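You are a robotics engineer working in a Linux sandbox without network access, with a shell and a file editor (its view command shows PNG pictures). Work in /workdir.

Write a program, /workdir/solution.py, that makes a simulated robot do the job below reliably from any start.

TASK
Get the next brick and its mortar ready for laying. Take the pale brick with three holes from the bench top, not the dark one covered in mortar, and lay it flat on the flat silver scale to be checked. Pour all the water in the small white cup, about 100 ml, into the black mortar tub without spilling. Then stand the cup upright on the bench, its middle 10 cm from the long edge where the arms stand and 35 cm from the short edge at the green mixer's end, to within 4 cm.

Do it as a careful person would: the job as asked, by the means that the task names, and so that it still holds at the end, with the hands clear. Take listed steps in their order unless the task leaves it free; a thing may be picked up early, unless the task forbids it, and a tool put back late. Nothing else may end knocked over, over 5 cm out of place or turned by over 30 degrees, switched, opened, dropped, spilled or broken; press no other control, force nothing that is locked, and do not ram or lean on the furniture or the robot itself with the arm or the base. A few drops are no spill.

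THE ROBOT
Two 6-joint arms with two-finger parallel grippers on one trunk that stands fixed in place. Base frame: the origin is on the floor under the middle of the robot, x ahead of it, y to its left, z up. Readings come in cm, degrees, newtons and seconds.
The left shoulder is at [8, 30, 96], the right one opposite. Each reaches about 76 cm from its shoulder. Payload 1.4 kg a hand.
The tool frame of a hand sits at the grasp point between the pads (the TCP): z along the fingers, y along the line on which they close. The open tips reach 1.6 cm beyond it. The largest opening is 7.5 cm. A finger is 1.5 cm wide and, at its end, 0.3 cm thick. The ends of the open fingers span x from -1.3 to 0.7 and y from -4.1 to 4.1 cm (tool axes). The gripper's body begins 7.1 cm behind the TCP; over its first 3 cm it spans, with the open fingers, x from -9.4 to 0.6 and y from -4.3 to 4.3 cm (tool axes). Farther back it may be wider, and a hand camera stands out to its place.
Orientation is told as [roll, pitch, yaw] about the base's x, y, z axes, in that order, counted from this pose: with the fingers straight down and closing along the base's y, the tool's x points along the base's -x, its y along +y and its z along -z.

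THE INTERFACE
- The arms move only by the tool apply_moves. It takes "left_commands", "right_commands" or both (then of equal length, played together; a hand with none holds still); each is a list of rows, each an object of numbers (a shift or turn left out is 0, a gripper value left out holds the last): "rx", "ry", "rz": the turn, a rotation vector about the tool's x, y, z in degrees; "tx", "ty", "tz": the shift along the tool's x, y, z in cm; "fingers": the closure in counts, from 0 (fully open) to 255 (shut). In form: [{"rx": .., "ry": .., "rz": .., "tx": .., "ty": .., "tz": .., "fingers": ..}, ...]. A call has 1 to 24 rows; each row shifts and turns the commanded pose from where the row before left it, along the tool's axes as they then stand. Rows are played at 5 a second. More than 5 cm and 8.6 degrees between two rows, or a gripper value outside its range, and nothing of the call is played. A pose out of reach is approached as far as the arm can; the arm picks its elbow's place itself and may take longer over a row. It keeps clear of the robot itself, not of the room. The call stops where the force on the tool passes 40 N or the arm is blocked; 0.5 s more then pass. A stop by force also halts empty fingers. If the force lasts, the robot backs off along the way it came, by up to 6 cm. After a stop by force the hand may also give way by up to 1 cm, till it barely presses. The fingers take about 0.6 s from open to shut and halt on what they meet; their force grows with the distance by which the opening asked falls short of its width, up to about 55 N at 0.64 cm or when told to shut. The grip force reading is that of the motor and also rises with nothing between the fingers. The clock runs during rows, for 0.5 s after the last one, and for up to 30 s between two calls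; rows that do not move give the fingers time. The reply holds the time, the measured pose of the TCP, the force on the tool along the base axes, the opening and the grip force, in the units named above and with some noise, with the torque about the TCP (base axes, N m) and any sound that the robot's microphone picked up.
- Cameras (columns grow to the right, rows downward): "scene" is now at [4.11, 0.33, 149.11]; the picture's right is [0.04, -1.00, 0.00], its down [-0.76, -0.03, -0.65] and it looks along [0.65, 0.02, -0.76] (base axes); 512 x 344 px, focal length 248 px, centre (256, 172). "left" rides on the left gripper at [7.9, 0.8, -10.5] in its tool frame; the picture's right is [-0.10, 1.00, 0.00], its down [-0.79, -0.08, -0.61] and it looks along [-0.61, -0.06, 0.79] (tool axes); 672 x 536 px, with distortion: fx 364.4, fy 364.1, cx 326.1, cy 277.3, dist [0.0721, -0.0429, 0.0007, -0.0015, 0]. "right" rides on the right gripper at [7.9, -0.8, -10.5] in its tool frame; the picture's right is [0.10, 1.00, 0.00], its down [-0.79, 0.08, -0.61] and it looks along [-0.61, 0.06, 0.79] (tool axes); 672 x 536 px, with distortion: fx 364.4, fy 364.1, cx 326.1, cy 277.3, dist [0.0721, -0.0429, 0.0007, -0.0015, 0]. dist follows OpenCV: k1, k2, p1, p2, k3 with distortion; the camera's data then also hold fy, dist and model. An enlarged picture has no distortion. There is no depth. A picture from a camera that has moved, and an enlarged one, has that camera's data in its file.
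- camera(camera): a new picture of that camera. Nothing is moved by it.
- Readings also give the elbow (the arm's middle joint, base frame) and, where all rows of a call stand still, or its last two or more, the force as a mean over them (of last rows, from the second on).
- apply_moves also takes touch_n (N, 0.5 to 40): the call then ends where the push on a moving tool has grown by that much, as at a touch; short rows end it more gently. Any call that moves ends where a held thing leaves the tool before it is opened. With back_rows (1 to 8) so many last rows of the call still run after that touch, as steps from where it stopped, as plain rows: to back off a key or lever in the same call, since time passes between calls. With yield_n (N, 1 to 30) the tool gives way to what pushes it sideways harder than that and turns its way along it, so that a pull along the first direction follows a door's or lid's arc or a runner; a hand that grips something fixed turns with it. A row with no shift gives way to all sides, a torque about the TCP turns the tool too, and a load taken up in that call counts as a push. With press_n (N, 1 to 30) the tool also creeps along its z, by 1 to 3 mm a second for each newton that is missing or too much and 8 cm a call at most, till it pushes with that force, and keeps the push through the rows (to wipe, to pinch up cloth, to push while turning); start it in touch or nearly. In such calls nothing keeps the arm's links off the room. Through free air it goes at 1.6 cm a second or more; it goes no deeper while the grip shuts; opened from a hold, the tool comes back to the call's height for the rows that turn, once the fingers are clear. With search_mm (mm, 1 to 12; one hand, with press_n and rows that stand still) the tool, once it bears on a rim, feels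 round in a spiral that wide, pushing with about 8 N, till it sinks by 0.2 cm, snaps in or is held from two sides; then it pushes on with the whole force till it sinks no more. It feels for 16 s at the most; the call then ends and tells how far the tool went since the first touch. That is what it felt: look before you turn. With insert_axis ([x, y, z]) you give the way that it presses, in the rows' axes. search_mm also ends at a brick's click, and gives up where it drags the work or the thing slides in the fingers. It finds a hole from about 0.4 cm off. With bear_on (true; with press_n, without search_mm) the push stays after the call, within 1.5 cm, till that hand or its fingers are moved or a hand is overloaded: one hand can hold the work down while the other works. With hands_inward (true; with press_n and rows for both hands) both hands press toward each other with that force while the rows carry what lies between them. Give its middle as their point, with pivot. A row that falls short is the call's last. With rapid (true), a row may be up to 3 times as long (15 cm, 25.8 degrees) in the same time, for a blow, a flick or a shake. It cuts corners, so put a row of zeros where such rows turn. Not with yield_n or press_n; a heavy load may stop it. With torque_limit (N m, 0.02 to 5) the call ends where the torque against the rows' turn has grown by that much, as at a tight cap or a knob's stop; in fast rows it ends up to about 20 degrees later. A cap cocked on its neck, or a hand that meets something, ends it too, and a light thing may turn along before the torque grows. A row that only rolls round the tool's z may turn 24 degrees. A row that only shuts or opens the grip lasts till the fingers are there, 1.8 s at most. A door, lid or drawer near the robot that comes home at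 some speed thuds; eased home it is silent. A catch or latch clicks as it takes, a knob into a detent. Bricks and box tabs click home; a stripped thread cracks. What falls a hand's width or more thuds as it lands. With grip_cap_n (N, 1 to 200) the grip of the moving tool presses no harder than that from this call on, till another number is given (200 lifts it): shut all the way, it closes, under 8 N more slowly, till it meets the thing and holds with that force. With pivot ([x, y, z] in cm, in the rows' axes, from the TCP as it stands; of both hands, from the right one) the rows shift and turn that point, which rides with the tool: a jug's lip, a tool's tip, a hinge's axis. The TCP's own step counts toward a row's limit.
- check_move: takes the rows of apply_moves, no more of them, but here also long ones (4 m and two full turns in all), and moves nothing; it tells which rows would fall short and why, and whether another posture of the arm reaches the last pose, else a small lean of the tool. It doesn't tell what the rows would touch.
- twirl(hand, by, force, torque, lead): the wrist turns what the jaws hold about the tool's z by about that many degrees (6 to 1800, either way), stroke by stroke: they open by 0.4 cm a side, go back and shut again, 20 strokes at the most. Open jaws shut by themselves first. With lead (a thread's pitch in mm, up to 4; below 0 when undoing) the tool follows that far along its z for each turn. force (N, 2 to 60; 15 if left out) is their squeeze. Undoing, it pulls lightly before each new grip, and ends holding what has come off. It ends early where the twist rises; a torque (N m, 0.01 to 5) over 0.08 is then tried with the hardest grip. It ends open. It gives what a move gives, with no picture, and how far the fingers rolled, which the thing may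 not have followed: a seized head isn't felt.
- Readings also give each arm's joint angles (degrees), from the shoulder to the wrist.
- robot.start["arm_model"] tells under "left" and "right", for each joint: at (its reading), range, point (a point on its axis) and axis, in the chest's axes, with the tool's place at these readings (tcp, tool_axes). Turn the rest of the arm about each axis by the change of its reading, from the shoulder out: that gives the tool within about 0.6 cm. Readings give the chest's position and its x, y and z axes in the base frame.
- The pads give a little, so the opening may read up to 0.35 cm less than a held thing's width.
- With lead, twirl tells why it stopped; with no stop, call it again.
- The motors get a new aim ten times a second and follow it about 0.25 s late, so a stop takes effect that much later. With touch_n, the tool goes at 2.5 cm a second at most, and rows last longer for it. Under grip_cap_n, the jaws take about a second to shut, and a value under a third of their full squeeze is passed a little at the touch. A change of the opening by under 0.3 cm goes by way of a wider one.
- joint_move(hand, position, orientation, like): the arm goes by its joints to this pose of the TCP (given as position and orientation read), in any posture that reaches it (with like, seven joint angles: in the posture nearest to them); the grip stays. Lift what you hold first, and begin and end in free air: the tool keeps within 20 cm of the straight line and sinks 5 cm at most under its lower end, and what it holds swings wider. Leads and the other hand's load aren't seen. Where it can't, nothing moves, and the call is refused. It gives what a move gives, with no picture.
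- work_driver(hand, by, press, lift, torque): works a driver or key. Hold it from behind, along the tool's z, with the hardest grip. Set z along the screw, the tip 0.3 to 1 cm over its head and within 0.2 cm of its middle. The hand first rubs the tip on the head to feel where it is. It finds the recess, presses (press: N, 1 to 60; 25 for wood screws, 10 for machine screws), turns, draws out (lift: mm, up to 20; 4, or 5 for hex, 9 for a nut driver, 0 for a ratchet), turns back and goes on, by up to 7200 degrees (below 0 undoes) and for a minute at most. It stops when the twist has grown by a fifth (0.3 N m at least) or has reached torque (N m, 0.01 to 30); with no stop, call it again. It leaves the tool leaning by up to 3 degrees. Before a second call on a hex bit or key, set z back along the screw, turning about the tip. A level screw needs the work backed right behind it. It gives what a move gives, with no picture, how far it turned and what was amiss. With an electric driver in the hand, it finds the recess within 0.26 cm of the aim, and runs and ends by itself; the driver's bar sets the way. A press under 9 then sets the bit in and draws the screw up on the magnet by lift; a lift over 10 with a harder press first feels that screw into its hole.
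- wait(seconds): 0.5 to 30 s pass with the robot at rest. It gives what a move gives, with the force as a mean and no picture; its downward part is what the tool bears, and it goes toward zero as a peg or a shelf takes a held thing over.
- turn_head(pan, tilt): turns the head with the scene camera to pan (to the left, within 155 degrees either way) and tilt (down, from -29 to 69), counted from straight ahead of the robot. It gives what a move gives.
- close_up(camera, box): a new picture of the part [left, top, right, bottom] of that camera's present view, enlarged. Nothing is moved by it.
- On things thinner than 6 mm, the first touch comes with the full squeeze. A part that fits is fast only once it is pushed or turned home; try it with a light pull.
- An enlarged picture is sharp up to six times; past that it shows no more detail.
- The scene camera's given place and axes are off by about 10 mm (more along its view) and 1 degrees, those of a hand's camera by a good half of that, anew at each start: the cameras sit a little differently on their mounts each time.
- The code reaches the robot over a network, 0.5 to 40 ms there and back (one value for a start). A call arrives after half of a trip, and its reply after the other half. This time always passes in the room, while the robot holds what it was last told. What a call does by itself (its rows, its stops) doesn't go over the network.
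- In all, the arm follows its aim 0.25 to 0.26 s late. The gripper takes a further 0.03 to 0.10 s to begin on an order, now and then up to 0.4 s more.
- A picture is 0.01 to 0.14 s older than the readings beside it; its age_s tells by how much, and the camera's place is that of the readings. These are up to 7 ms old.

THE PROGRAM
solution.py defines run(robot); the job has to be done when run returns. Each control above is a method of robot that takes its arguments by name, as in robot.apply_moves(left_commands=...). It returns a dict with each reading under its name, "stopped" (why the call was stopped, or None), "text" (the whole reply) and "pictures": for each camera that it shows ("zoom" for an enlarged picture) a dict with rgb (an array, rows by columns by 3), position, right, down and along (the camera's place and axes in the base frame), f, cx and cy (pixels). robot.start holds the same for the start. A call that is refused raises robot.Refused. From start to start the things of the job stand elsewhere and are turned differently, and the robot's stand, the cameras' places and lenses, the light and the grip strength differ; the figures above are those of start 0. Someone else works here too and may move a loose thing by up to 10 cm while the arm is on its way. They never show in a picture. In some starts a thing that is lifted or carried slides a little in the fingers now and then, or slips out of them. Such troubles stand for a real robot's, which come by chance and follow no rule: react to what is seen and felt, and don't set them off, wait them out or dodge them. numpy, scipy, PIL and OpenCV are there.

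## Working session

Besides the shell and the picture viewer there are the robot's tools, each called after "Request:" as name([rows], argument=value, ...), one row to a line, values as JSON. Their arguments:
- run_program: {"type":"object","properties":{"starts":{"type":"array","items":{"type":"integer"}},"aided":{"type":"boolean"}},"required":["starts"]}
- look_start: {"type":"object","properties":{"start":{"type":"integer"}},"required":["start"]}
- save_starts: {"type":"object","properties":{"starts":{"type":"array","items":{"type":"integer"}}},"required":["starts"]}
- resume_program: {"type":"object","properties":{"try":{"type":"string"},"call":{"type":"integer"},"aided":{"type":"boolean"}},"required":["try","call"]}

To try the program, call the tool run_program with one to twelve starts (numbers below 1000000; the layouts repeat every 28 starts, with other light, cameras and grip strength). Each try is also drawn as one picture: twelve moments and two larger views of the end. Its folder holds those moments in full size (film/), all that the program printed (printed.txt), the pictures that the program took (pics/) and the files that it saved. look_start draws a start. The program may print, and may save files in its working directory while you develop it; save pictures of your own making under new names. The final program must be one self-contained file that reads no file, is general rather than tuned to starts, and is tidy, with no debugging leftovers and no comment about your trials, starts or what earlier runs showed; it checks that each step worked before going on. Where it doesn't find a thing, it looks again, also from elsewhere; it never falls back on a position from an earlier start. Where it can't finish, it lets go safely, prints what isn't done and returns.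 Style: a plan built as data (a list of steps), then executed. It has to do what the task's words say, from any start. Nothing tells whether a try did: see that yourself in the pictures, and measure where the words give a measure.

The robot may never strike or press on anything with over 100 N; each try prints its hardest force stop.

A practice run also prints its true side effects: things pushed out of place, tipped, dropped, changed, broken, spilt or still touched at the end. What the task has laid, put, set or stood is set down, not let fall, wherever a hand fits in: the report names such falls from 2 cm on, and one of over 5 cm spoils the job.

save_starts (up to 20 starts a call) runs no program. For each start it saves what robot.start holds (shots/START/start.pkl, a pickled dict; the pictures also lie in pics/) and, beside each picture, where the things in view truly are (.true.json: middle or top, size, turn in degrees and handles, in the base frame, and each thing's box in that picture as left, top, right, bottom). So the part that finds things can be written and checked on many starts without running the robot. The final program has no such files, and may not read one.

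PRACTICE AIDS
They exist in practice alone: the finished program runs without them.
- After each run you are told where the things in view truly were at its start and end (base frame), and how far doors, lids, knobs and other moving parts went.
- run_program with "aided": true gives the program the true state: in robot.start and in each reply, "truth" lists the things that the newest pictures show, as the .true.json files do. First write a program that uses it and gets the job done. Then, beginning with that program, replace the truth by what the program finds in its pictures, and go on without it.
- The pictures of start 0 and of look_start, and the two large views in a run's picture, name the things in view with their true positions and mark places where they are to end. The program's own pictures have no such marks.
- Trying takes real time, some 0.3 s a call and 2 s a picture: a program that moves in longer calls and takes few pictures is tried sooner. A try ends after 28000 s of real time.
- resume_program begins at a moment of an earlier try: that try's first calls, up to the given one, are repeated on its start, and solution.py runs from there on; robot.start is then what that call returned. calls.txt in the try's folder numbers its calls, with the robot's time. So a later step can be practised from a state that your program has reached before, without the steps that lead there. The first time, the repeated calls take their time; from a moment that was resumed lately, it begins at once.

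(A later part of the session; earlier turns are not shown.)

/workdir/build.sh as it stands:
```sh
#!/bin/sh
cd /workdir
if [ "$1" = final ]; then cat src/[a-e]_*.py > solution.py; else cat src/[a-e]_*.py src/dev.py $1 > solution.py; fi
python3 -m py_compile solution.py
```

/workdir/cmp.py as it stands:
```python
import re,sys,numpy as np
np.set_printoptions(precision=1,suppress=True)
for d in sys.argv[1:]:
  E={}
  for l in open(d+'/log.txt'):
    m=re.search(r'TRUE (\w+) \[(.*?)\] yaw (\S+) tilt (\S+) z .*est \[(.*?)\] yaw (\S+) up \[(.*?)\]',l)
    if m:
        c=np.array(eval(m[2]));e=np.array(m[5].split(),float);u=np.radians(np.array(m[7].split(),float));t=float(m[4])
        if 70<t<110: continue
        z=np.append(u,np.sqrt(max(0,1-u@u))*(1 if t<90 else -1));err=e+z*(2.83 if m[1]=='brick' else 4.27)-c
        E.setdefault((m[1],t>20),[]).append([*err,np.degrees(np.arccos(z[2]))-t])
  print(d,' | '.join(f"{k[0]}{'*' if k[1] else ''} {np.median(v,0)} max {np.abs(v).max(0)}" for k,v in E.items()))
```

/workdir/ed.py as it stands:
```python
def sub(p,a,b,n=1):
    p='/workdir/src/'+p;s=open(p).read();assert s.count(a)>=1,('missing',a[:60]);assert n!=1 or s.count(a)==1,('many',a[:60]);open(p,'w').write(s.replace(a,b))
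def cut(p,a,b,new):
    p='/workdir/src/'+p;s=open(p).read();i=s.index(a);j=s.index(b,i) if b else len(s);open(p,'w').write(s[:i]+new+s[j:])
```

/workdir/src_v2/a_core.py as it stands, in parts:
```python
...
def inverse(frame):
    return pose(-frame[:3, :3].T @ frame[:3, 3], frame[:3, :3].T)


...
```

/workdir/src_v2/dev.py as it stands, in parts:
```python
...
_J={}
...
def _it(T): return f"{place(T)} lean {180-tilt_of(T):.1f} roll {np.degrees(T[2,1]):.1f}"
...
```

Request:
run_program(starts=[58,66,84,85,89,91], aided=true)

```text
start 58: the program crashed; ended at 45 s after 30 calls; force stops 0; side effects: none; picture: runs/027_start58/film.png
truly, at the start (base frame, cm): chipped brick middle [46.2, -54.2, 90.8], turned 72.0 degrees; kitchen scale middle [56.0, -30.4, 88.9], turned -90.0 degrees; dosing cup middle [42.5, -9.5, 92.3], turned -38.0 degrees; mortar tub middle [60.0, -10.4, 92.8], turned -90.0 degrees; bench front strip top [50.5, -33.0, 88.0], turned -90.0 degrees; gauging trowel middle [48.0, -85.5, 90.8], turned -90.0 degrees; top tool chest drawer middle [55.2, 6.5, 64.6], slid to 0.0 (shut 0.0, open 37.5)
truly, at the end (base frame, cm): chipped brick middle [46.2, -54.2, 90.8], turned 72.0 degrees; kitchen scale middle [56.0, -30.4, 88.9], turned -90.0 degrees; dosing cup middle [42.5, -9.5, 92.3], turned -38.0 degrees; mortar tub middle [60.0, -10.4, 92.8], turned -90.0 degrees; bench front strip top [50.5, -33.0, 88.0], turned -90.0 degrees; kitchen scale tare button middle [47.3, -36.9, 89.9], slid to -0.0 (shut 0.0, open 0.2); gauging trowel middle [48.0, -85.5, 90.8], turned -90.0 degrees; belt start button middle [70.4, -65.6, 94.3], slid to -0.0 (shut 0.0, open 0.4); belt direction switch middle [76.7, -65.6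, 94.4], turned to -35.0 degrees (shut -35.0, open 35.0); belt speed switch middle [76.7, -72.2, 94.4], turned to -35.0 degrees (shut -35.0, open 35.0); emergency stop middle [84.6, -65.6, 96.1], slid to 0.0 (shut 0.0, open 0.7); feed power switch middle [84.6, -72.2, 94.4], turned to 90.0 degrees (shut 0.0, open 90.0); wire brush middle [66.5, -91.0, 90.0], turned -90.0 degrees
truly, parts that move: top tool chest drawer slides from 0 (shut) to 375 (open) mm: 0 at the start, 0 to 0 on the way, 0 at the end; mixer switch turns from -60 (shut) to 60 (open) degrees: -60 at the start, -60 to -60 on the way, -60 at the end; kitchen scale tare button slides from 0 (shut) to 2 (open) mm: -0 at the start, -0 to -0 on the way, -0 at the end; belt start button slides from 0 (shut) to 4 (open) mm: -0 at the start, -0 to -0 on the way, -0 at the end; belt direction switch turns from -35 (shut) to 35 (open) degrees: -35 at the start, -35 to -35 on the way, -35 at the end; belt speed switch turns from -35 (shut) to 35 (open) degrees: -35 at the start, -35 to -35 on the way, -35 at the end; emergency stop slides from 0 (shut) to 7 (open) mm: 0 at the start, 0 to 0 on the way, 0 at the end; feed power switch turns from 0 (shut) to 90 (open) degrees: 90 at the start, 90 to 90 on the way, 90 at the end
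Traceback (most recent call last):
  File "solution.py", line 1345, in run
    if not perform(job, step):
           ~~~~~~~^^^^^^^^^^^
  File "solution.py", line 1335, in perform
    step.act(job)
    ~~~~~~~~^^^^^
  File "solution.py", line 1214, in lay_brick
    self.take(arm, grip, self.things["brick"])
    ~~~~~~~~~^^^^^^^^^^^^^^^^^^^^^^^^^^^^^^^^^
  File "solution.py", line 1178, in take
    self.hold.take()
    ~~~~~~~~~~~~~~^^
  File "solution.py", line 1376, in new
    try: r=old(self,*a,**k)
           ~~~^^^^^^^^^^^^^
  File "solution.py", line 1041, in take
    self.home_in(distance)
    ~~~~~~~~~~~~^^^^^^^^^^
  File "solution.py", line 1065, in home_in
    _, self.origin = self.eyes.track(arm, grip.name, self.origin)
                     ~~~~~~~~~~~~~~~^^^^^^^^^^^^^^^^^^^^^^^^^^^^^
  File "solution.py", line 1379, in new
    after(self,r,*a,**k);return r
    ~~~~~^^^^^^^^^^^^^^^
  File "solution.py", line 1393, in <lambda>
    _wrap(Eyes,'track',lambda s,r,*a:log('  track',_it(inverse(r)@_J['job'].hold.arm.pose)) if not isinstance(r,Exception) else None)
                                                       ~~~~~~~^^^
  File "solution.py", line 46, in inverse
    return pose(-frame[:3, :3].T @ frame[:3, 3], frame[:3, :3].T)
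                 ~~~~~^^^^^^^^
TypeError: tuple indices must be integers or slices, not tuple

start 66: the program crashed; ended at 48 s after 29 calls; force stops 0; side effects: none; picture: runs/027_start66/film.png
truly, at the start (base frame, cm): chipped brick middle [46.0, -33.4, 90.8], turned -160.0 degrees; kitchen scale middle [54.3, -12.0, 88.9], turned -90.0 degrees; dosing cup middle [40.6, 5.8, 92.3], turned -160.0 degrees; mortar tub middle [58.3, 8.0, 92.8], turned -90.0 degrees; bench front strip top [45.5, -28.0, 88.0], turned -90.0 degrees; gauging trowel middle [43.0, -80.5, 90.8], turned -90.0 degrees; top tool chest drawer middle [50.2, 11.5, 64.6], slid to 0.0 (shut 0.0, open 37.5); belt start button middle [65.4, -60.6, 94.3], slid to -0.0 (shut 0.0, open 0.4); measuring jug middle [71.3, 16.0, 95.2], turned 90.0 degrees; belt stop button middle [65.4, -67.2, 94.3], slid to -0.0 (shut 0.0, open 0.4)
truly, at the end (base frame, cm): chipped brick middle [46.0, -33.4, 90.8], turned -160.0 degrees; kitchen scale middle [54.3, -12.0, 88.9], turned -90.0 degrees; dosing cup middle [40.6, 5.8, 92.3], turned -160.0 degrees; mortar tub middle [58.3, 8.0, 92.8], turned -90.0 degrees; bench front strip top [45.5, -28.0, 88.0], turned -90.0 degrees; kitchen scale tare button middle [45.6, -18.5, 89.9], slid to -0.0 (shut 0.0, open 0.2)
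truly, parts that move: top tool chest drawer slides from 0 (shut) to 375 (open) mm: 0 at the start, 0 to 0 on the way, 0 at the end; belt start button slides from 0 (shut) to 4 (open) mm: -0 at the start, -0 to -0 on the way, -0 at the end; belt stop button slides from 0 (shut) to 4 (open) mm: -0 at the start, -0 to -0 on the way, -0 at the end; mixer switch turns from -60 (shut) to 60 (open) degrees: -60 at the start, -60 to -60 on the way, -60 at the end; kitchen scale tare button slides from 0 (shut) to 2 (open) mm: -0 at the start, -0 to -0 on the way, -0 at the end; belt direction switch turns from -35 (shut) to 35 (open) degrees: -35 at the start, -35 to -35 on the way, -35 at the end; belt speed switch turns from -35 (shut) to 35 (open) degrees: -35 at the start, -35 to -35 on the way, -35 at the end; emergency stop slides from 0 (shut) to 7 (open) mm: 0 at the start, 0 to 0 on the way, 0 at the end
Traceback (most recent call last):
  File "solution.py", line 1345, in run
    if not perform(job, step):
           ~~~~~~~^^^^^^^^^^^
  File "solution.py", line 1335, in perform
    step.act(job)
    ~~~~~~~~^^^^^
  File "solution.py", line 1214, in lay_brick
    self.take(arm, grip, self.things["brick"])
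    ~~~~~~~~~^^^^^^^^^^^^^^^^^^^^^^^^^^^^^^^^^
  File "solution.py", line 1178, in take
    self.hold.take()
    ~~~~~~~~~~~~~~^^
  File "solution.py", line 1376, in new
    try: r=old(self,*a,**k)
           ~~~^^^^^^^^^^^^^
  File "solution.py", line 1041, in take
    self.home_in(distance)
    ~~~~~~~~~~~~^^^^^^^^^^
  File "solution.py", line 1065, in home_in
    _, self.origin = self.eyes.track(arm, grip.name, self.origin)
                     ~~~~~~~~~~~~~~~^^^^^^^^^^^^^^^^^^^^^^^^^^^^^
  File "solution.py", line 1379, in new
    after(self,r,*a,**k);return r
    ~~~~~^^^^^^^^^^^^^^^
  File "solution.py", line 1393, in <lambda>
    _wrap(Eyes,'track',lambda s,r,*a:log('  track',_it(inverse(r)@_J['job'].hold.arm.pose)) if not isinstance(r,Exception) else None)
                                                       ~~~~~~~^^^
  File "solution.py", line 46, in inverse
    return pose(-frame[:3, :3].T @ frame[:3, 3], frame[:3, :3].T)
                 ~~~~~^^^^^^^^
TypeError: tuple indices must be integers or slices, not tuple

start 84: the program crashed; ended at 61 s after 36 calls; force stops 0; side effects: none; picture: runs/027_start84/film.png
truly, at the start (base frame, cm): chipped brick middle [58.9, -31.5, 90.8], turned 114.0 degrees; kitchen scale middle [56.0, -7.4, 88.9], turned -90.0 degrees; dosing cup middle [43.6, 12.2, 92.3], turned -92.0 degrees; mortar tub middle [60.0, 12.6, 92.8], turned -90.0 degrees; bench front strip top [50.5, -28.0, 88.0], turned -90.0 degrees; kitchen scale tare button middle [47.3, -13.9, 89.9], slid to -0.0 (shut 0.0, open 0.2); top tool chest drawer middle [55.2, 11.5, 64.6], slid to 0.0 (shut 0.0, open 37.5); measuring jug middle [73.0, 20.6, 95.2], turned 90.0 degrees
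truly, at the end (base frame, cm): chipped brick middle [52.1, -33.1, 90.8], turned 113.0 degrees; kitchen scale middle [56.0, -7.4, 88.9], turned -90.0 degrees; dosing cup middle [43.6, 12.2, 92.3], turned -92.0 degrees; mortar tub middle [60.0, 12.6, 92.8], turned -90.0 degrees; kitchen scale tare button middle [47.3, -13.9, 89.9], slid to -0.0 (shut 0.0, open 0.2)
truly, parts that move: kitchen scale tare button slides from 0 (shut) to 2 (open) mm: -0 at the start, -0 to -0 on the way, -0 at the end; top tool chest drawer slides from 0 (shut) to 375 (open) mm: 0 at the start, 0 to 0 on the way, 0 at the end; mixer switch turns from -60 (shut) to 60 (open) degrees: -60 at the start, -60 to -60 on the way, -60 at the end; belt start button slides from 0 (shut) to 4 (open) mm: -0 at the start, -0 to -0 on the way, -0 at the end; belt direction switch turns from -35 (shut) to 35 (open) degrees: -35 at the start, -35 to -35 on the way, -35 at the end; belt stop button slides from 0 (shut) to 4 (open) mm: -0 at the start, -0 to -0 on the way, -0 at the end; emergency stop slides from 0 (shut) to 7 (open) mm: 0 at the start, 0 to 0 on the way, 0 at the end; belt speed switch turns from -35 (shut) to 35 (open) degrees: -35 at the start, -35 to -35 on the way, -35 at the end
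lay the pale brick flat on the scale: the brick is no longer where it was seen
Traceback (most recent call last):
  File "solution.py", line 1345, in run
    if not perform(job, step):
           ~~~~~~~^^^^^^^^^^^
  File "solution.py", line 1335, in perform
    step.act(job)
    ~~~~~~~~^^^^^
  File "solution.py", line 1214, in lay_brick
    self.take(arm, grip, self.things["brick"])
    ~~~~~~~~~^^^^^^^^^^^^^^^^^^^^^^^^^^^^^^^^^
  File "solution.py", line 1178, in take
    self.hold.take()
    ~~~~~~~~~~~~~~^^
  File "solution.py", line 1376, in new
    try: r=old(self,*a,**k)
           ~~~^^^^^^^^^^^^^
  File "solution.py", line 1041, in take
    self.home_in(distance)
    ~~~~~~~~~~~~^^^^^^^^^^
  File "solution.py", line 1065, in home_in
    _, self.origin = self.eyes.track(arm, grip.name, self.origin)
                     ~~~~~~~~~~~~~~~^^^^^^^^^^^^^^^^^^^^^^^^^^^^^
  File "solution.py", line 1379, in new
    after(self,r,*a,**k);return r
    ~~~~~^^^^^^^^^^^^^^^
  File "solution.py", line 1393, in <lambda>
    _wrap(Eyes,'track',lambda s,r,*a:log('  track',_it(inverse(r)@_J['job'].hold.arm.pose)) if not isinstance(r,Exception) else None)
                                                       ~~~~~~~^^^
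  File "solution.py", line 46, in inverse
    return pose(-frame[:3, :3].T @ frame[:3, 3], frame[:3, :3].T)
                 ~~~~~^^^^^^^^
TypeError: tuple indices must be integers or slices, not tuple

start 85: the program crashed; ended at 47 s after 30 calls; force stops 0; side effects: none; picture: runs/027_start85/film.png
truly, at the start (base frame, cm): chipped brick middle [48.1, -49.0, 90.8], turned 99.0 degrees; kitchen scale middle [51.0, -18.2, 88.9], turned -90.0 degrees; dosing cup middle [36.6, 9.1, 92.3], turned 44.0 degrees; mortar tub middle [55.0, 1.8, 92.8], turned -90.0 degrees; bench front strip top [45.5, -28.0, 88.0], turned -90.0 degrees; gauging trowel middle [43.0, -80.5, 90.8], turned -90.0 degrees; kitchen scale tare button middle [42.3, -24.7, 89.9], slid to -0.0 (shut 0.0, open 0.2); top tool chest drawer middle [50.2, 11.5, 64.6], slid to 0.0 (shut 0.0, open 37.5); belt start button middle [65.4, -60.6, 94.3], slid to -0.0 (shut 0.0, open 0.4); belt stop button middle [65.4, -67.2, 94.3], slid to -0.0 (shut 0.0, open 0.4); belt direction switch middle [71.7, -60.6, 94.4], turned to -35.0 degrees (shut -35.0, open 35.0); measuring jug middle [68.0, 9.8, 95.2], turned 90.0 degrees; belt speed switch middle [71.7, -67.2, 94.4], turned to -35.0 degrees (shut -35.0, open 35.0)
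truly, at the end (base frame, cm): chipped brick middle [48.1, -49.0, 90.8], turned 99.0 degrees; kitchen scale middle [51.0, -18.2, 88.9], turned -90.0 degrees; dosing cup middle [36.6, 9.1, 92.3], turned 44.0 degrees; mortar tub middle [55.0, 1.8, 92.8], turned -90.0 degrees; bench front strip top [45.5, -28.0, 88.0], turned -90.0 degrees; belt start button middle [65.4, -60.6, 94.3], slid to -0.0 (shut 0.0, open 0.4); kitchen scale tare button middle [42.3, -24.7, 89.9], slid to -0.0 (shut 0.0, open 0.2); belt stop button middle [65.4, -67.2, 94.3], slid to -0.0 (shut 0.0, open 0.4); belt direction switch middle [71.7, -60.6, 94.4], turned to -35.0 degrees (shut -35.0, open 35.0); belt speed switch middle [71.7, -67.2, 94.4], turned to -35.0 degrees (shut -35.0, open 35.0); emergency stop middle [79.6, -60.6, 96.1], slid to 0.0 (shut 0.0, open 0.7); feed power switch middle [79.6, -67.2, 94.4], turned to 90.0 degrees (shut 0.0, open 90.0)
truly, parts that move: kitchen scale tare button slides from 0 (shut) to 2 (open) mm: -0 at the start, -0 to -0 on the way, -0 at the end; top tool chest drawer slides from 0 (shut) to 375 (open) mm: 0 at the start, 0 to 0 on the way, 0 at the end; belt start button slides from 0 (shut) to 4 (open) mm: -0 at the start, -0 to -0 on the way, -0 at the end; belt stop button slides from 0 (shut) to 4 (open) mm: -0 at the start, -0 to -0 on the way, -0 at the end; belt direction switch turns from -35 (shut) to 35 (open) degrees: -35 at the start, -35 to -35 on the way, -35 at the end; belt speed switch turns from -35 (shut) to 35 (open) degrees: -35 at the start, -35 to -35 on the way, -35 at the end; mixer switch turns from -60 (shut) to 60 (open) degrees: -60 at the start, -60 to -60 on the way, -60 at the end; emergency stop slides from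 0 (shut) to 7 (open) mm: 0 at the start, 0 to 0 on the way, 0 at the end
Traceback (most recent call last):
  File "solution.py", line 1345, in run
    if not perform(job, step):
           ~~~~~~~^^^^^^^^^^^
  File "solution.py", line 1335, in perform
    step.act(job)
    ~~~~~~~~^^^^^
  File "solution.py", line 1214, in lay_brick
    self.take(arm, grip, self.things["brick"])
    ~~~~~~~~~^^^^^^^^^^^^^^^^^^^^^^^^^^^^^^^^^
  File "solution.py", line 1178, in take
    self.hold.take()
    ~~~~~~~~~~~~~~^^
  File "solution.py", line 1376, in new
    try: r=old(self,*a,**k)
           ~~~^^^^^^^^^^^^^
  File "solution.py", line 1041, in take
    self.home_in(distance)
    ~~~~~~~~~~~~^^^^^^^^^^
  File "solution.py", line 1065, in home_in
    _, self.origin = self.eyes.track(arm, grip.name, self.origin)
                     ~~~~~~~~~~~~~~~^^^^^^^^^^^^^^^^^^^^^^^^^^^^^
  File "solution.py", line 1379, in new
    after(self,r,*a,**k);return r
    ~~~~~^^^^^^^^^^^^^^^
  File "solution.py", line 1393, in <lambda>
    _wrap(Eyes,'track',lambda s,r,*a:log('  track',_it(inverse(r)@_J['job'].hold.arm.pose)) if not isinstance(r,Exception) else None)
                                                       ~~~~~~~^^^
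  File "solution.py", line 46, in inverse
    return pose(-frame[:3, :3].T @ frame[:3, 3], frame[:3, :3].T)
                 ~~~~~^^^^^^^^
TypeError: tuple indices must be integers or slices, not tuple

start 89: the program crashed; ended at 47 s after 29 calls; force stops 0; side effects: none; picture: runs/027_start89/film.png
truly, at the start (base frame, cm): chipped brick middle [45.7, -30.3, 90.8], turned -87.0 degrees; kitchen scale middle [46.9, -8.6, 88.9], turned 87.0 degrees; dosing cup middle [41.1, 8.0, 92.3], turned 88.0 degrees; mortar tub middle [55.0, 11.5, 92.8], turned -90.0 degrees; top tool chest drawer middle [50.2, 11.5, 64.6], slid to 0.0 (shut 0.0, open 37.5); measuring jug middle [68.0, 19.5, 95.2], turned 90.0 degrees; belt start button middle [65.4, -60.6, 94.3], slid to -0.0 (shut 0.0, open 0.4); belt stop button middle [65.4, -67.2, 94.3], slid to -0.0 (shut 0.0, open 0.4)
truly, at the end (base frame, cm): chipped brick middle [45.7, -30.3, 90.8], turned -87.0 degrees; kitchen scale middle [46.9, -8.6, 88.9], turned 87.0 degrees; dosing cup middle [41.1, 8.0, 92.3], turned 88.0 degrees; mortar tub middle [55.0, 11.5, 92.8], turned -90.0 degrees; kitchen scale tare button middle [55.9, -2.6, 89.9], slid to -0.0 (shut 0.0, open 0.2); belt direction switch middle [71.7, -60.6, 94.4], turned to -35.0 degrees (shut -35.0, open 35.0); emergency stop middle [79.6, -60.6, 96.1], slid to 0.0 (shut 0.0, open 0.7)
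truly, parts that move: top tool chest drawer slides from 0 (shut) to 375 (open) mm: 0 at the start, 0 to 0 on the way, 0 at the end; belt start button slides from 0 (shut) to 4 (open) mm: -0 at the start, -0 to -0 on the way, -0 at the end; belt stop button slides from 0 (shut) to 4 (open) mm: -0 at the start, -0 to -0 on the way, -0 at the end; mixer switch turns from -60 (shut) to 60 (open) degrees: -60 at the start, -60 to -60 on the way, -60 at the end; mixer paddle turns from 0 (shut) to 360 (open) degrees: -0 at the start, -0 to -0 on the way, -0 at the end; kitchen scale tare button slides from 0 (shut) to 2 (open) mm: -0 at the start, -0 to -0 on the way, -0 at the end; belt direction switch turns from -35 (shut) to 35 (open) degrees: -35 at the start, -35 to -35 on the way, -35 at the end; belt speed switch turns from -35 (shut) to 35 (open) degrees: -35 at the start, -35 to -35 on the way, -35 at the end
Traceback (most recent call last):
  File "solution.py", line 1345, in run
    if not perform(job, step):
           ~~~~~~~^^^^^^^^^^^
  File "solution.py", line 1335, in perform
    step.act(job)
    ~~~~~~~~^^^^^
  File "solution.py", line 1214, in lay_brick
    self.take(arm, grip, self.things["brick"])
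    ~~~~~~~~~^^^^^^^^^^^^^^^^^^^^^^^^^^^^^^^^^
  File "solution.py", line 1178, in take
    self.hold.take()
    ~~~~~~~~~~~~~~^^
  File "solution.py", line 1376, in new
    try: r=old(self,*a,**k)
           ~~~^^^^^^^^^^^^^
  File "solution.py", line 1041, in take
    self.home_in(distance)
    ~~~~~~~~~~~~^^^^^^^^^^
  File "solution.py", line 1065, in home_in
    _, self.origin = self.eyes.track(arm, grip.name, self.origin)
                     ~~~~~~~~~~~~~~~^^^^^^^^^^^^^^^^^^^^^^^^^^^^^
  File "solution.py", line 1379, in new
    after(self,r,*a,**k);return r
    ~~~~~^^^^^^^^^^^^^^^
  File "solution.py", line 1393, in <lambda>
    _wrap(Eyes,'track',lambda s,r,*a:log('  track',_it(inverse(r)@_J['job'].hold.arm.pose)) if not isinstance(r,Exception) else None)
                                                       ~~~~~~~^^^
  File "solution.py", line 46, in inverse
    return pose(-frame[:3, :3].T @ frame[:3, 3], frame[:3, :3].T)
                 ~~~~~^^^^^^^^
TypeError: tuple indices must be integers or slices, not tuple

start 91: the program crashed; ended at 46 s after 30 calls; force stops 0; side effects: none; picture: runs/027_start91/film.png
truly, at the start (base frame, cm): chipped brick middle [56.5, -50.3, 90.8], turned 82.0 degrees; kitchen scale middle [56.0, -20.1, 88.9], turned -90.0 degrees; dosing cup middle [41.2, 1.3, 92.3], turned 94.0 degrees; mortar tub middle [56.2, 1.2, 92.8], turned -99.0 degrees; bench front strip top [50.5, -28.0, 88.0], turned -90.0 degrees; gauging trowel middle [48.0, -80.5, 90.8], turned -90.0 degrees; top tool chest drawer middle [55.2, 11.5, 64.6], slid to 0.0 (shut 0.0, open 37.5); belt start button middle [70.4, -60.6, 94.3], slid to -0.0 (shut 0.0, open 0.4); belt stop button middle [70.4, -67.2, 94.3], slid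 to -0.0 (shut 0.0, open 0.4)
truly, at the end (base frame, cm): chipped brick middle [56.5, -50.3, 90.8], turned 82.0 degrees; kitchen scale middle [56.0, -20.1, 88.9], turned -90.0 degrees; dosing cup middle [41.2, 1.3, 92.3], turned 94.0 degrees; mortar tub middle [56.2, 1.2, 92.8], turned -99.0 degrees; bench front strip top [50.5, -28.0, 88.0], turned -90.0 degrees; belt start button middle [70.4, -60.6, 94.3], slid to -0.0 (shut 0.0, open 0.4); kitchen scale tare button middle [47.3, -26.6, 89.9], slid to -0.0 (shut 0.0, open 0.2); belt direction switch middle [76.7, -60.6, 94.4], turned to -35.0 degrees (shut -35.0, open 35.0); belt stop button middle [70.4, -67.2, 94.3], slid to -0.0 (shut 0.0, open 0.4); belt speed switch middle [76.7, -67.2, 94.4], turned to -35.0 degrees (shut -35.0, open 35.0); gauging trowel middle [48.0, -80.5, 90.8], turned -90.0 degrees; emergency stop middle [84.6, -60.6, 96.1], slid to 0.0 (shut 0.0, open 0.7); feed power switch middle [84.6, -67.2, 94.4], turned to 90.0 degrees (shut 0.0, open 90.0); sponge middle [84.0, -78.5, 89.6]; wire brush middle [66.5, -86.0, 90.0], turned -90.0 degrees
truly, parts that move: top tool chest drawer slides from 0 (shut) to 375 (open) mm: 0 at the start, 0 to 0 on the way, 0 at the end; belt start button slides from 0 (shut) to 4 (open) mm: -0 at the start, -0 to -0 on the way, -0 at the end; belt stop button slides from 0 (shut) to 4 (open) mm: -0 at the start, -0 to -0 on the way, -0 at the end; mixer switch turns from -60 (shut) to 60 (open) degrees: -60 at the start, -60 to -60 on the way, -60 at the end; kitchen scale tare button slides from 0 (shut) to 2 (open) mm: -0 at the start, -0 to -0 on the way, -0 at the end; belt direction switch turns from -35 (shut) to 35 (open) degrees: -35 at the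 start, -35 to -35 on the way, -35 at the end; belt speed switch turns from -35 (shut) to 35 (open) degrees: -35 at the start, -35 to -35 on the way, -35 at the end; emergency stop slides from 0 (shut) to 7 (open) mm: 0 at the start, 0 to 0 on the way, 0 at the end
Traceback (most recent call last):
  File "solution.py", line 1345, in run
    if not perform(job, step):
           ~~~~~~~^^^^^^^^^^^
  File "solution.py", line 1335, in perform
    step.act(job)
    ~~~~~~~~^^^^^
  File "solution.py", line 1214, in lay_brick
    self.take(arm, grip, self.things["brick"])
    ~~~~~~~~~^^^^^^^^^^^^^^^^^^^^^^^^^^^^^^^^^
  File "solution.py", line 1178, in take
    self.hold.take()
    ~~~~~~~~~~~~~~^^
  File "solution.py", line 1376, in new
    try: r=old(self,*a,**k)
           ~~~^^^^^^^^^^^^^
  File "solution.py", line 1041, in take
    self.home_in(distance)
    ~~~~~~~~~~~~^^^^^^^^^^
  File "solution.py", line 1065, in home_in
    _, self.origin = self.eyes.track(arm, grip.name, self.origin)
                     ~~~~~~~~~~~~~~~^^^^^^^^^^^^^^^^^^^^^^^^^^^^^
  File "solution.py", line 1379, in new
    after(self,r,*a,**k);return r
    ~~~~~^^^^^^^^^^^^^^^
  File "solution.py", line 1393, in <lambda>
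    _wrap(Eyes,'track',lambda s,r,*a:log('  track',_it(inverse(r)@_J['job'].hold.arm.pose)) if not isinstance(r,Exception) else None)
                                                       ~~~~~~~^^^
  File "solution.py", line 46, in inverse
    return pose(-frame[:3, :3].T @ frame[:3, 3], frame[:3, :3].T)
                 ~~~~~^^^^^^^^
TypeError: tuple indices must be integers or slices, not tuple
```

```bash
cd /workdir && python3 - <<'E'
from ed import *
sub('dev.py',"_it(inverse(r)@_J['job'].hold.arm.pose))","_it(inverse(r[1])@_J['job'].hold.arm.pose),_J['job'].hold.arm.zero)")
E
./build.sh && echo ok
```

```text
ok
```

Request:
run_program(starts=[58], aided=true)

```text
start 58: the program ran to its end; ended at 203 s after 136 calls; force stops 0; side effects: none; picture: runs/028_start58/film.png
truly, at the start (base frame, cm): chipped brick middle [46.2, -54.2, 90.8], turned 72.0 degrees; kitchen scale middle [56.0, -30.4, 88.9], turned -90.0 degrees; dosing cup middle [42.5, -9.5, 92.3], turned -38.0 degrees; mortar tub middle [60.0, -10.4, 92.8], turned -90.0 degrees; bench front strip top [50.5, -33.0, 88.0], turned -90.0 degrees; gauging trowel middle [48.0, -85.5, 90.8], turned -90.0 degrees; top tool chest drawer middle [55.2, 6.5, 64.6], slid to 0.0 (shut 0.0, open 37.5)
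truly, at the end (base frame, cm): chipped brick middle [56.4, -30.5, 92.6], turned 89.0 degrees; kitchen scale middle [56.0, -30.4, 88.9], turned -90.0 degrees; dosing cup middle [47.6, 14.5, 92.3], turned -19.0 degrees; mortar tub middle [60.0, -10.4, 92.8], turned -90.0 degrees; bench front strip top [50.5, -33.0, 88.0], turned -90.0 degrees; gauging trowel middle [48.0, -85.5, 90.8], turned -90.0 degrees; kitchen scale tare button middle [47.3, -36.9, 89.9], slid to -0.0 (shut 0.0, open 0.2)
truly, parts that move: top tool chest drawer slides from 0 (shut) to 375 (open) mm: 0 at the start, 0 to 0 on the way, 0 at the end; mixer switch turns from -60 (shut) to 60 (open) degrees: -60 at the start, -60 to -60 on the way, -60 at the end; kitchen scale tare button slides from 0 (shut) to 2 (open) mm: -0 at the start, -0 to -0 on the way, -0 at the end; belt start button slides from 0 (shut) to 4 (open) mm: -0 at the start, -0 to -0 on the way, -0 at the end; belt direction switch turns from -35 (shut) to 35 (open) degrees: -35 at the start, -35 to -35 on the way, -35 at the end; belt speed switch turns from -35 (shut) to 35 (open) degrees: -35 at the start, -35 to -35 on the way, -35 at the end; emergency stop slides from 0 (shut) to 7 (open) mm: 0 at the start, 0 to 0 on the way, 0 at the end; feed power switch turns from 0 (shut) to 90 (open) degrees: 90 at the start, 90 to 90 on the way, 90 at the end
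All done.
```

Request:
run_program(starts=[66,84,85,89,91], aided=true)

```text
start 66: the program ran to its end; ended at 203 s after 140 calls; force stops 0; side effects: none; picture: runs/029_start66/film.png
truly, at the start (base frame, cm): chipped brick middle [46.0, -33.4, 90.8], turned -160.0 degrees; kitchen scale middle [54.3, -12.0, 88.9], turned -90.0 degrees; dosing cup middle [40.6, 5.8, 92.3], turned -160.0 degrees; mortar tub middle [58.3, 8.0, 92.8], turned -90.0 degrees; bench front strip top [45.5, -28.0, 88.0], turned -90.0 degrees; gauging trowel middle [43.0, -80.5, 90.8], turned -90.0 degrees; top tool chest drawer middle [50.2, 11.5, 64.6], slid to 0.0 (shut 0.0, open 37.5); belt start button middle [65.4, -60.6, 94.3], slid to -0.0 (shut 0.0, open 0.4); measuring jug middle [71.3, 16.0, 95.2], turned 90.0 degrees; belt stop button middle [65.4, -67.2, 94.3], slid to -0.0 (shut 0.0, open 0.4)
truly, at the end (base frame, cm): chipped brick middle [53.5, -12.2, 92.6], turned 169.0 degrees; kitchen scale middle [54.3, -12.0, 88.9], turned -90.0 degrees; dosing cup middle [42.5, 19.8, 92.3], turned -119.0 degrees; mortar tub middle [58.3, 8.0, 92.8], turned -90.0 degrees; bench front strip top [45.5, -28.0, 88.0], turned -90.0 degrees; gauging trowel middle [43.0, -80.5, 90.8], turned -90.0 degrees; belt stop button middle [65.4, -67.2, 94.3], slid to -0.0 (shut 0.0, open 0.4)
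truly, parts that move: top tool chest drawer slides from 0 (shut) to 375 (open) mm: 0 at the start, 0 to 0 on the way, 0 at the end; belt start button slides from 0 (shut) to 4 (open) mm: -0 at the start, -0 to -0 on the way, -0 at the end; belt stop button slides from 0 (shut) to 4 (open) mm: -0 at the start, -0 to -0 on the way, -0 at the end; mixer switch turns from -60 (shut) to 60 (open) degrees: -60 at the start, -60 to -60 on the way, -60 at the end; kitchen scale tare button slides from 0 (shut) to 2 (open) mm: -0 at the start, -0 to -0 on the way, -0 at the end; belt direction switch turns from -35 (shut) to 35 (open) degrees: -35 at the start, -35 to -35 on the way, -35 at the end; belt speed switch turns from -35 (shut) to 35 (open) degrees: -35 at the start, -35 to -35 on the way, -35 at the end; emergency stop slides from 0 (shut) to 7 (open) mm: 0 at the start, 0 to 0 on the way, 0 at the end
All done.

start 84: the program ran to its end; ended at 187 s after 127 calls; force stops 0; side effects: none; picture: runs/029_start84/film.png
truly, at the start (base frame, cm): chipped brick middle [58.9, -31.5, 90.8], turned 114.0 degrees; kitchen scale middle [56.0, -7.4, 88.9], turned -90.0 degrees; dosing cup middle [43.6, 12.2, 92.3], turned -92.0 degrees; mortar tub middle [60.0, 12.6, 92.8], turned -90.0 degrees; bench front strip top [50.5, -28.0, 88.0], turned -90.0 degrees; kitchen scale tare button middle [47.3, -13.9, 89.9], slid to -0.0 (shut 0.0, open 0.2); top tool chest drawer middle [55.2, 11.5, 64.6], slid to 0.0 (shut 0.0, open 37.5); measuring jug middle [73.0, 20.6, 95.2], turned 90.0 degrees
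truly, at the end (base frame, cm): chipped brick middle [55.4, -7.4, 92.6], turned 110.0 degrees; kitchen scale middle [56.0, -7.4, 88.9], turned -90.0 degrees; dosing cup middle [48.2, 19.5, 92.3], turned -82.0 degrees; mortar tub middle [60.0, 12.6, 92.8], turned -90.0 degrees; bench front strip top [50.5, -28.0, 88.0], turned -90.0 degrees; gauging trowel middle [48.0, -80.5, 90.8], turned -90.0 degrees
truly, parts that move: kitchen scale tare button slides from 0 (shut) to 2 (open) mm: -0 at the start, -0 to -0 on the way, -0 at the end; top tool chest drawer slides from 0 (shut) to 375 (open) mm: 0 at the start, 0 to 0 on the way, 0 at the end; mixer switch turns from -60 (shut) to 60 (open) degrees: -60 at the start, -60 to -60 on the way, -60 at the end; belt start button slides from 0 (shut) to 4 (open) mm: -0 at the start, -0 to -0 on the way, -0 at the end; belt direction switch turns from -35 (shut) to 35 (open) degrees: -35 at the start, -35 to -35 on the way, -35 at the end; belt stop button slides from 0 (shut) to 4 (open) mm: -0 at the start, -0 to -0 on the way, -0 at the end; emergency stop slides from 0 (shut) to 7 (open) mm: 0 at the start, 0 to 0 on the way, 0 at the end; belt speed switch turns from -35 (shut) to 35 (open) degrees: -35 at the start, -35 to -35 on the way, -35 at the end
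All done.

start 85: the program ran to its end; ended at 239 s after 161 calls; force stops 0; side effects: none; picture: runs/029_start85/film.png
truly, at the start (base frame, cm): chipped brick middle [48.1, -49.0, 90.8], turned 99.0 degrees; kitchen scale middle [51.0, -18.2, 88.9], turned -90.0 degrees; dosing cup middle [36.6, 9.1, 92.3], turned 44.0 degrees; mortar tub middle [55.0, 1.8, 92.8], turned -90.0 degrees; bench front strip top [45.5, -28.0, 88.0], turned -90.0 degrees; gauging trowel middle [43.0, -80.5, 90.8], turned -90.0 degrees; kitchen scale tare button middle [42.3, -24.7, 89.9], slid to -0.0 (shut 0.0, open 0.2); top tool chest drawer middle [50.2, 11.5, 64.6], slid to 0.0 (shut 0.0, open 37.5); belt start button middle [65.4, -60.6, 94.3], slid to -0.0 (shut 0.0, open 0.4); belt stop button middle [65.4, -67.2, 94.3], slid to -0.0 (shut 0.0, open 0.4); belt direction switch middle [71.7, -60.6, 94.4], turned to -35.0 degrees (shut -35.0, open 35.0); measuring jug middle [68.0, 9.8, 95.2], turned 90.0 degrees; belt speed switch middle [71.7, -67.2, 94.4], turned to -35.0 degrees (shut -35.0, open 35.0)
truly, at the end (base frame, cm): chipped brick middle [51.2, -18.7, 92.6], turned 91.0 degrees; kitchen scale middle [51.0, -18.2, 88.9], turned -90.0 degrees; dosing cup middle [41.8, 19.9, 92.3], turned 89.0 degrees; mortar tub middle [55.0, 1.8, 92.8], turned -90.0 degrees; bench front strip top [45.5, -28.0, 88.0], turned -90.0 degrees; gauging trowel middle [43.0, -80.5, 90.8], turned -90.0 degrees; kitchen scale tare button middle [42.3, -24.7, 89.9], slid to -0.0 (shut 0.0, open 0.2); belt start button middle [65.4, -60.6, 94.3], slid to -0.0 (shut 0.0, open 0.4); belt stop button middle [65.4, -67.2, 94.3], slid to -0.0 (shut 0.0,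 open 0.4)
truly, parts that move: kitchen scale tare button slides from 0 (shut) to 2 (open) mm: -0 at the start, -0 to -0 on the way, -0 at the end; top tool chest drawer slides from 0 (shut) to 375 (open) mm: 0 at the start, 0 to 0 on the way, 0 at the end; belt start button slides from 0 (shut) to 4 (open) mm: -0 at the start, -0 to -0 on the way, -0 at the end; belt stop button slides from 0 (shut) to 4 (open) mm: -0 at the start, -0 to -0 on the way, -0 at the end; belt direction switch turns from -35 (shut) to 35 (open) degrees: -35 at the start, -35 to -35 on the way, -35 at the end; belt speed switch turns from -35 (shut) to 35 (open) degrees: -35 at the start, -35 to -35 on the way, -35 at the end; mixer switch turns from -60 (shut) to 60 (open) degrees: -60 at the start, -60 to -60 on the way, -60 at the end; emergency stop slides from 0 (shut) to 7 (open) mm: 0 at the start, 0 to 0 on the way, 0 at the end
lay the pale brick flat on the scale: the brick is no longer where it was seen
lay the pale brick flat on the scale: the right arm stopped: stopped in row 14 (right hand): the held thing left the tool; the commanded pose is now the measured one
All done.

start 89: the program ran to its end; ended at 227 s after 152 calls; force stops 0; side effects: none; picture: runs/029_start89/film.png
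truly, at the start (base frame, cm): chipped brick middle [45.7, -30.3, 90.8], turned -87.0 degrees; kitchen scale middle [46.9, -8.6, 88.9], turned 87.0 degrees; dosing cup middle [41.1, 8.0, 92.3], turned 88.0 degrees; mortar tub middle [55.0, 11.5, 92.8], turned -90.0 degrees; top tool chest drawer middle [50.2, 11.5, 64.6], slid to 0.0 (shut 0.0, open 37.5); measuring jug middle [68.0, 19.5, 95.2], turned 90.0 degrees; belt start button middle [65.4, -60.6, 94.3], slid to -0.0 (shut 0.0, open 0.4); belt stop button middle [65.4, -67.2, 94.3], slid to -0.0 (shut 0.0, open 0.4)
truly, at the end (base frame, cm): chipped brick middle [46.6, -8.2, 92.6], turned -93.0 degrees; kitchen scale middle [46.9, -8.6, 88.9], turned 87.0 degrees; dosing cup middle [42.8, 19.3, 92.3], turned 124.0 degrees; mortar tub middle [55.0, 11.5, 92.8], turned -90.0 degrees; bench front strip top [45.5, -28.0, 88.0], turned -90.0 degrees; gauging trowel middle [43.0, -80.5, 90.8], turned -90.0 degrees
truly, parts that move: top tool chest drawer slides from 0 (shut) to 375 (open) mm: 0 at the start, 0 to 0 on the way, 0 at the end; belt start button slides from 0 (shut) to 4 (open) mm: -0 at the start, -0 to -0 on the way, -0 at the end; belt stop button slides from 0 (shut) to 4 (open) mm: -0 at the start, -0 to -0 on the way, -0 at the end; mixer switch turns from -60 (shut) to 60 (open) degrees: -60 at the start, -60 to -60 on the way, -60 at the end; mixer paddle turns from 0 (shut) to 360 (open) degrees: -0 at the start, -0 to -0 on the way, -0 at the end; kitchen scale tare button slides from 0 (shut) to 2 (open) mm: -0 at the start, -0 to -0 on the way, -0 at the end; belt direction switch turns from -35 (shut) to 35 (open) degrees: -35 at the start, -35 to -35 on the way, -35 at the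 end; belt speed switch turns from -35 (shut) to 35 (open) degrees: -35 at the start, -35 to -35 on the way, -35 at the end
lay the pale brick flat on the scale: the brick is no longer where it was seen
lay the pale brick flat on the scale: the right arm stopped: stopped in row 12 (right hand): the held thing left the tool; the commanded pose is now the measured one
All done.

start 91: the program ran to its end; ended at 207 s after 140 calls; force stops 0; side effects: none; picture: runs/029_start91/film.png
truly, at the start (base frame, cm): chipped brick middle [56.5, -50.3, 90.8], turned 82.0 degrees; kitchen scale middle [56.0, -20.1, 88.9], turned -90.0 degrees; dosing cup middle [41.2, 1.3, 92.3], turned 94.0 degrees; mortar tub middle [56.2, 1.2, 92.8], turned -99.0 degrees; bench front strip top [50.5, -28.0, 88.0], turned -90.0 degrees; gauging trowel middle [48.0, -80.5, 90.8], turned -90.0 degrees; top tool chest drawer middle [55.2, 11.5, 64.6], slid to 0.0 (shut 0.0, open 37.5); belt start button middle [70.4, -60.6, 94.3], slid to -0.0 (shut 0.0, open 0.4); belt stop button middle [70.4, -67.2, 94.3], slid to -0.0 (shut 0.0, open 0.4)
truly, at the end (base frame, cm): chipped brick middle [56.7, -20.4, 92.6], turned 89.0 degrees; kitchen scale middle [56.0, -20.1, 88.9], turned -90.0 degrees; dosing cup middle [46.6, 21.3, 92.3], turned 89.0 degrees; mortar tub middle [53.1, 10.2, 92.8], turned -99.0 degrees; bench front strip top [50.5, -28.0, 88.0], turned -90.0 degrees; gauging trowel middle [48.0, -80.5, 90.8], turned -90.0 degrees; kitchen scale tare button middle [47.3, -26.6, 89.9], slid to -0.0 (shut 0.0, open 0.2)
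truly, parts that move: top tool chest drawer slides from 0 (shut) to 375 (open) mm: 0 at the start, 0 to 0 on the way, 0 at the end; belt start button slides from 0 (shut) to 4 (open) mm: -0 at the start, -0 to -0 on the way, -0 at the end; belt stop button slides from 0 (shut) to 4 (open) mm: -0 at the start, -0 to -0 on the way, -0 at the end; mixer switch turns from -60 (shut) to 60 (open) degrees: -60 at the start, -60 to -60 on the way, -60 at the end; kitchen scale tare button slides from 0 (shut) to 2 (open) mm: -0 at the start, -0 to -0 on the way, -0 at the end; belt direction switch turns from -35 (shut) to 35 (open) degrees: -35 at the start, -35 to -35 on the way, -35 at the end; belt speed switch turns from -35 (shut) to 35 (open) degrees: -35 at the start, -35 to -35 on the way, -35 at the end; emergency stop slides from 0 (shut) to 7 (open) mm: 0 at the start, 0 to 0 on the way, 0 at the end
All done.
```

```bash
cd /workdir && python3 cmp.py runs/028_* runs/029_*; grep -h "zero\|track" runs/028_start58/log.txt | cut -c1-160; grep -c SLID runs/028_*/log.txt runs/029_*/log.txt
```

```text
runs/028_start58 brick [-0.1  0.2  0.2 -1.5] max [0.3 0.3 0.4 1.9] | cup [ 0.1 -0.2  0.1 -1.6] max [0.3 0.5 0.2 2.9] | cup* [ 0.2 -0.5 -0.3 -1.7] max [0.2 0.8 0.4 2.2]
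runs/029_start66 brick [-0.1  0.3  0.4 -0.5] max [0.3 0.4 0.4 0.9] | cup [ 0.2  0.3 -0.2 -1.4] max [0.5 0.7 0.6 1.9] | cup* [-0.1  0.2  0.9  1.2] max [0.4 0.6 1.1 1.6]
runs/029_start84 brick [-0.1  0.2  0.5 -0.9] max [0.4 0.3 0.7 1.8] | cup [-0.   0.1 -0.1 -1.3] max [0.3 0.2 0.2 2.9] | cup* [-0.   0.2  0.1  0.4] max [0.1 0.3 0.3 1.4]
runs/029_start85 brick [-0.   0.4  0.3 -1.6] max [0.3 0.5 0.7 2.6] | cup [ 0.5 -0.  -0.2 -0.4] max [0.5 0.7 0.9 1. ] | cup* [-0.   0.1  1.3  0.5] max [0.2 0.7 1.8 0.7]
runs/029_start89 brick [ 0.2 -0.1  0.7 -0.7] max [0.4 0.4 0.8 2. ] | cup [-0.1  0.5 -0.1 -0.7] max [0.3 1.1 0.4 2. ] | cup* [-0.1  0.8 -0.5 -0.8] max [0.4 0.9 0.5 1.5]
runs/029_start91 brick [-0.3  0.5  0.3 -1.6] max [0.7 0.7 0.9 2.9] | cup [-0.3 -0.2 -0.2 -1.2] max [0.4 0.5 0.3 3.3] | cup* [-0.1 -0.1  0.3  1.8] max [0.4 0.2 0.7 5.6]
  zero [ 1.   -0.17  0.29  0.6  -2.26  2.27] [-0.3   0.12 -0.11]
  track [2.87 0.45 8.92] lean 28.2 roll -1.0 [ 1.26 -0.1   0.15  0.68 -2.16  2.17]
  track [2.76 0.78 7.8 ] lean 27.5 roll 0.5 [ 1.19 -0.07  0.03  0.96 -1.97  2.19]
  track [2.63 0.34 4.81] lean 27.8 roll 0.2 [ 1.03 -0.33  0.41  0.84 -1.79  2.1 ]
  zero [ 1.27  1.26 -1.3   1.21 -3.44  3.67] [ 0.37 -0.37 -0.14]
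  track [-5.69  0.13  8.72] lean 59.6 roll -0.2 [ 0.63  0.84 -0.42  0.39 -1.94  3.85]
  track [-2.78  0.06  6.87] lean 59.5 roll -0.2 [ 0.56  0.58 -0.32  0.42 -1.83  3.52]
  track [-2.27  0.06  7.4 ] lean 60.2 roll -0.3 [ 0.45  0.48 -0.19  0.26 -1.7   3.32]
  track [ 0.22 -0.09  5.78] lean 60.1 roll 0.2 [ 0.29  0.28 -0.18  0.47 -1.55  2.88]
runs/028_start58/log.txt:2
runs/029_start66/log.txt:0
runs/029_start84/log.txt:1
runs/029_start85/log.txt:3
runs/029_start89/log.txt:4
runs/029_start91/log.txt:4
```

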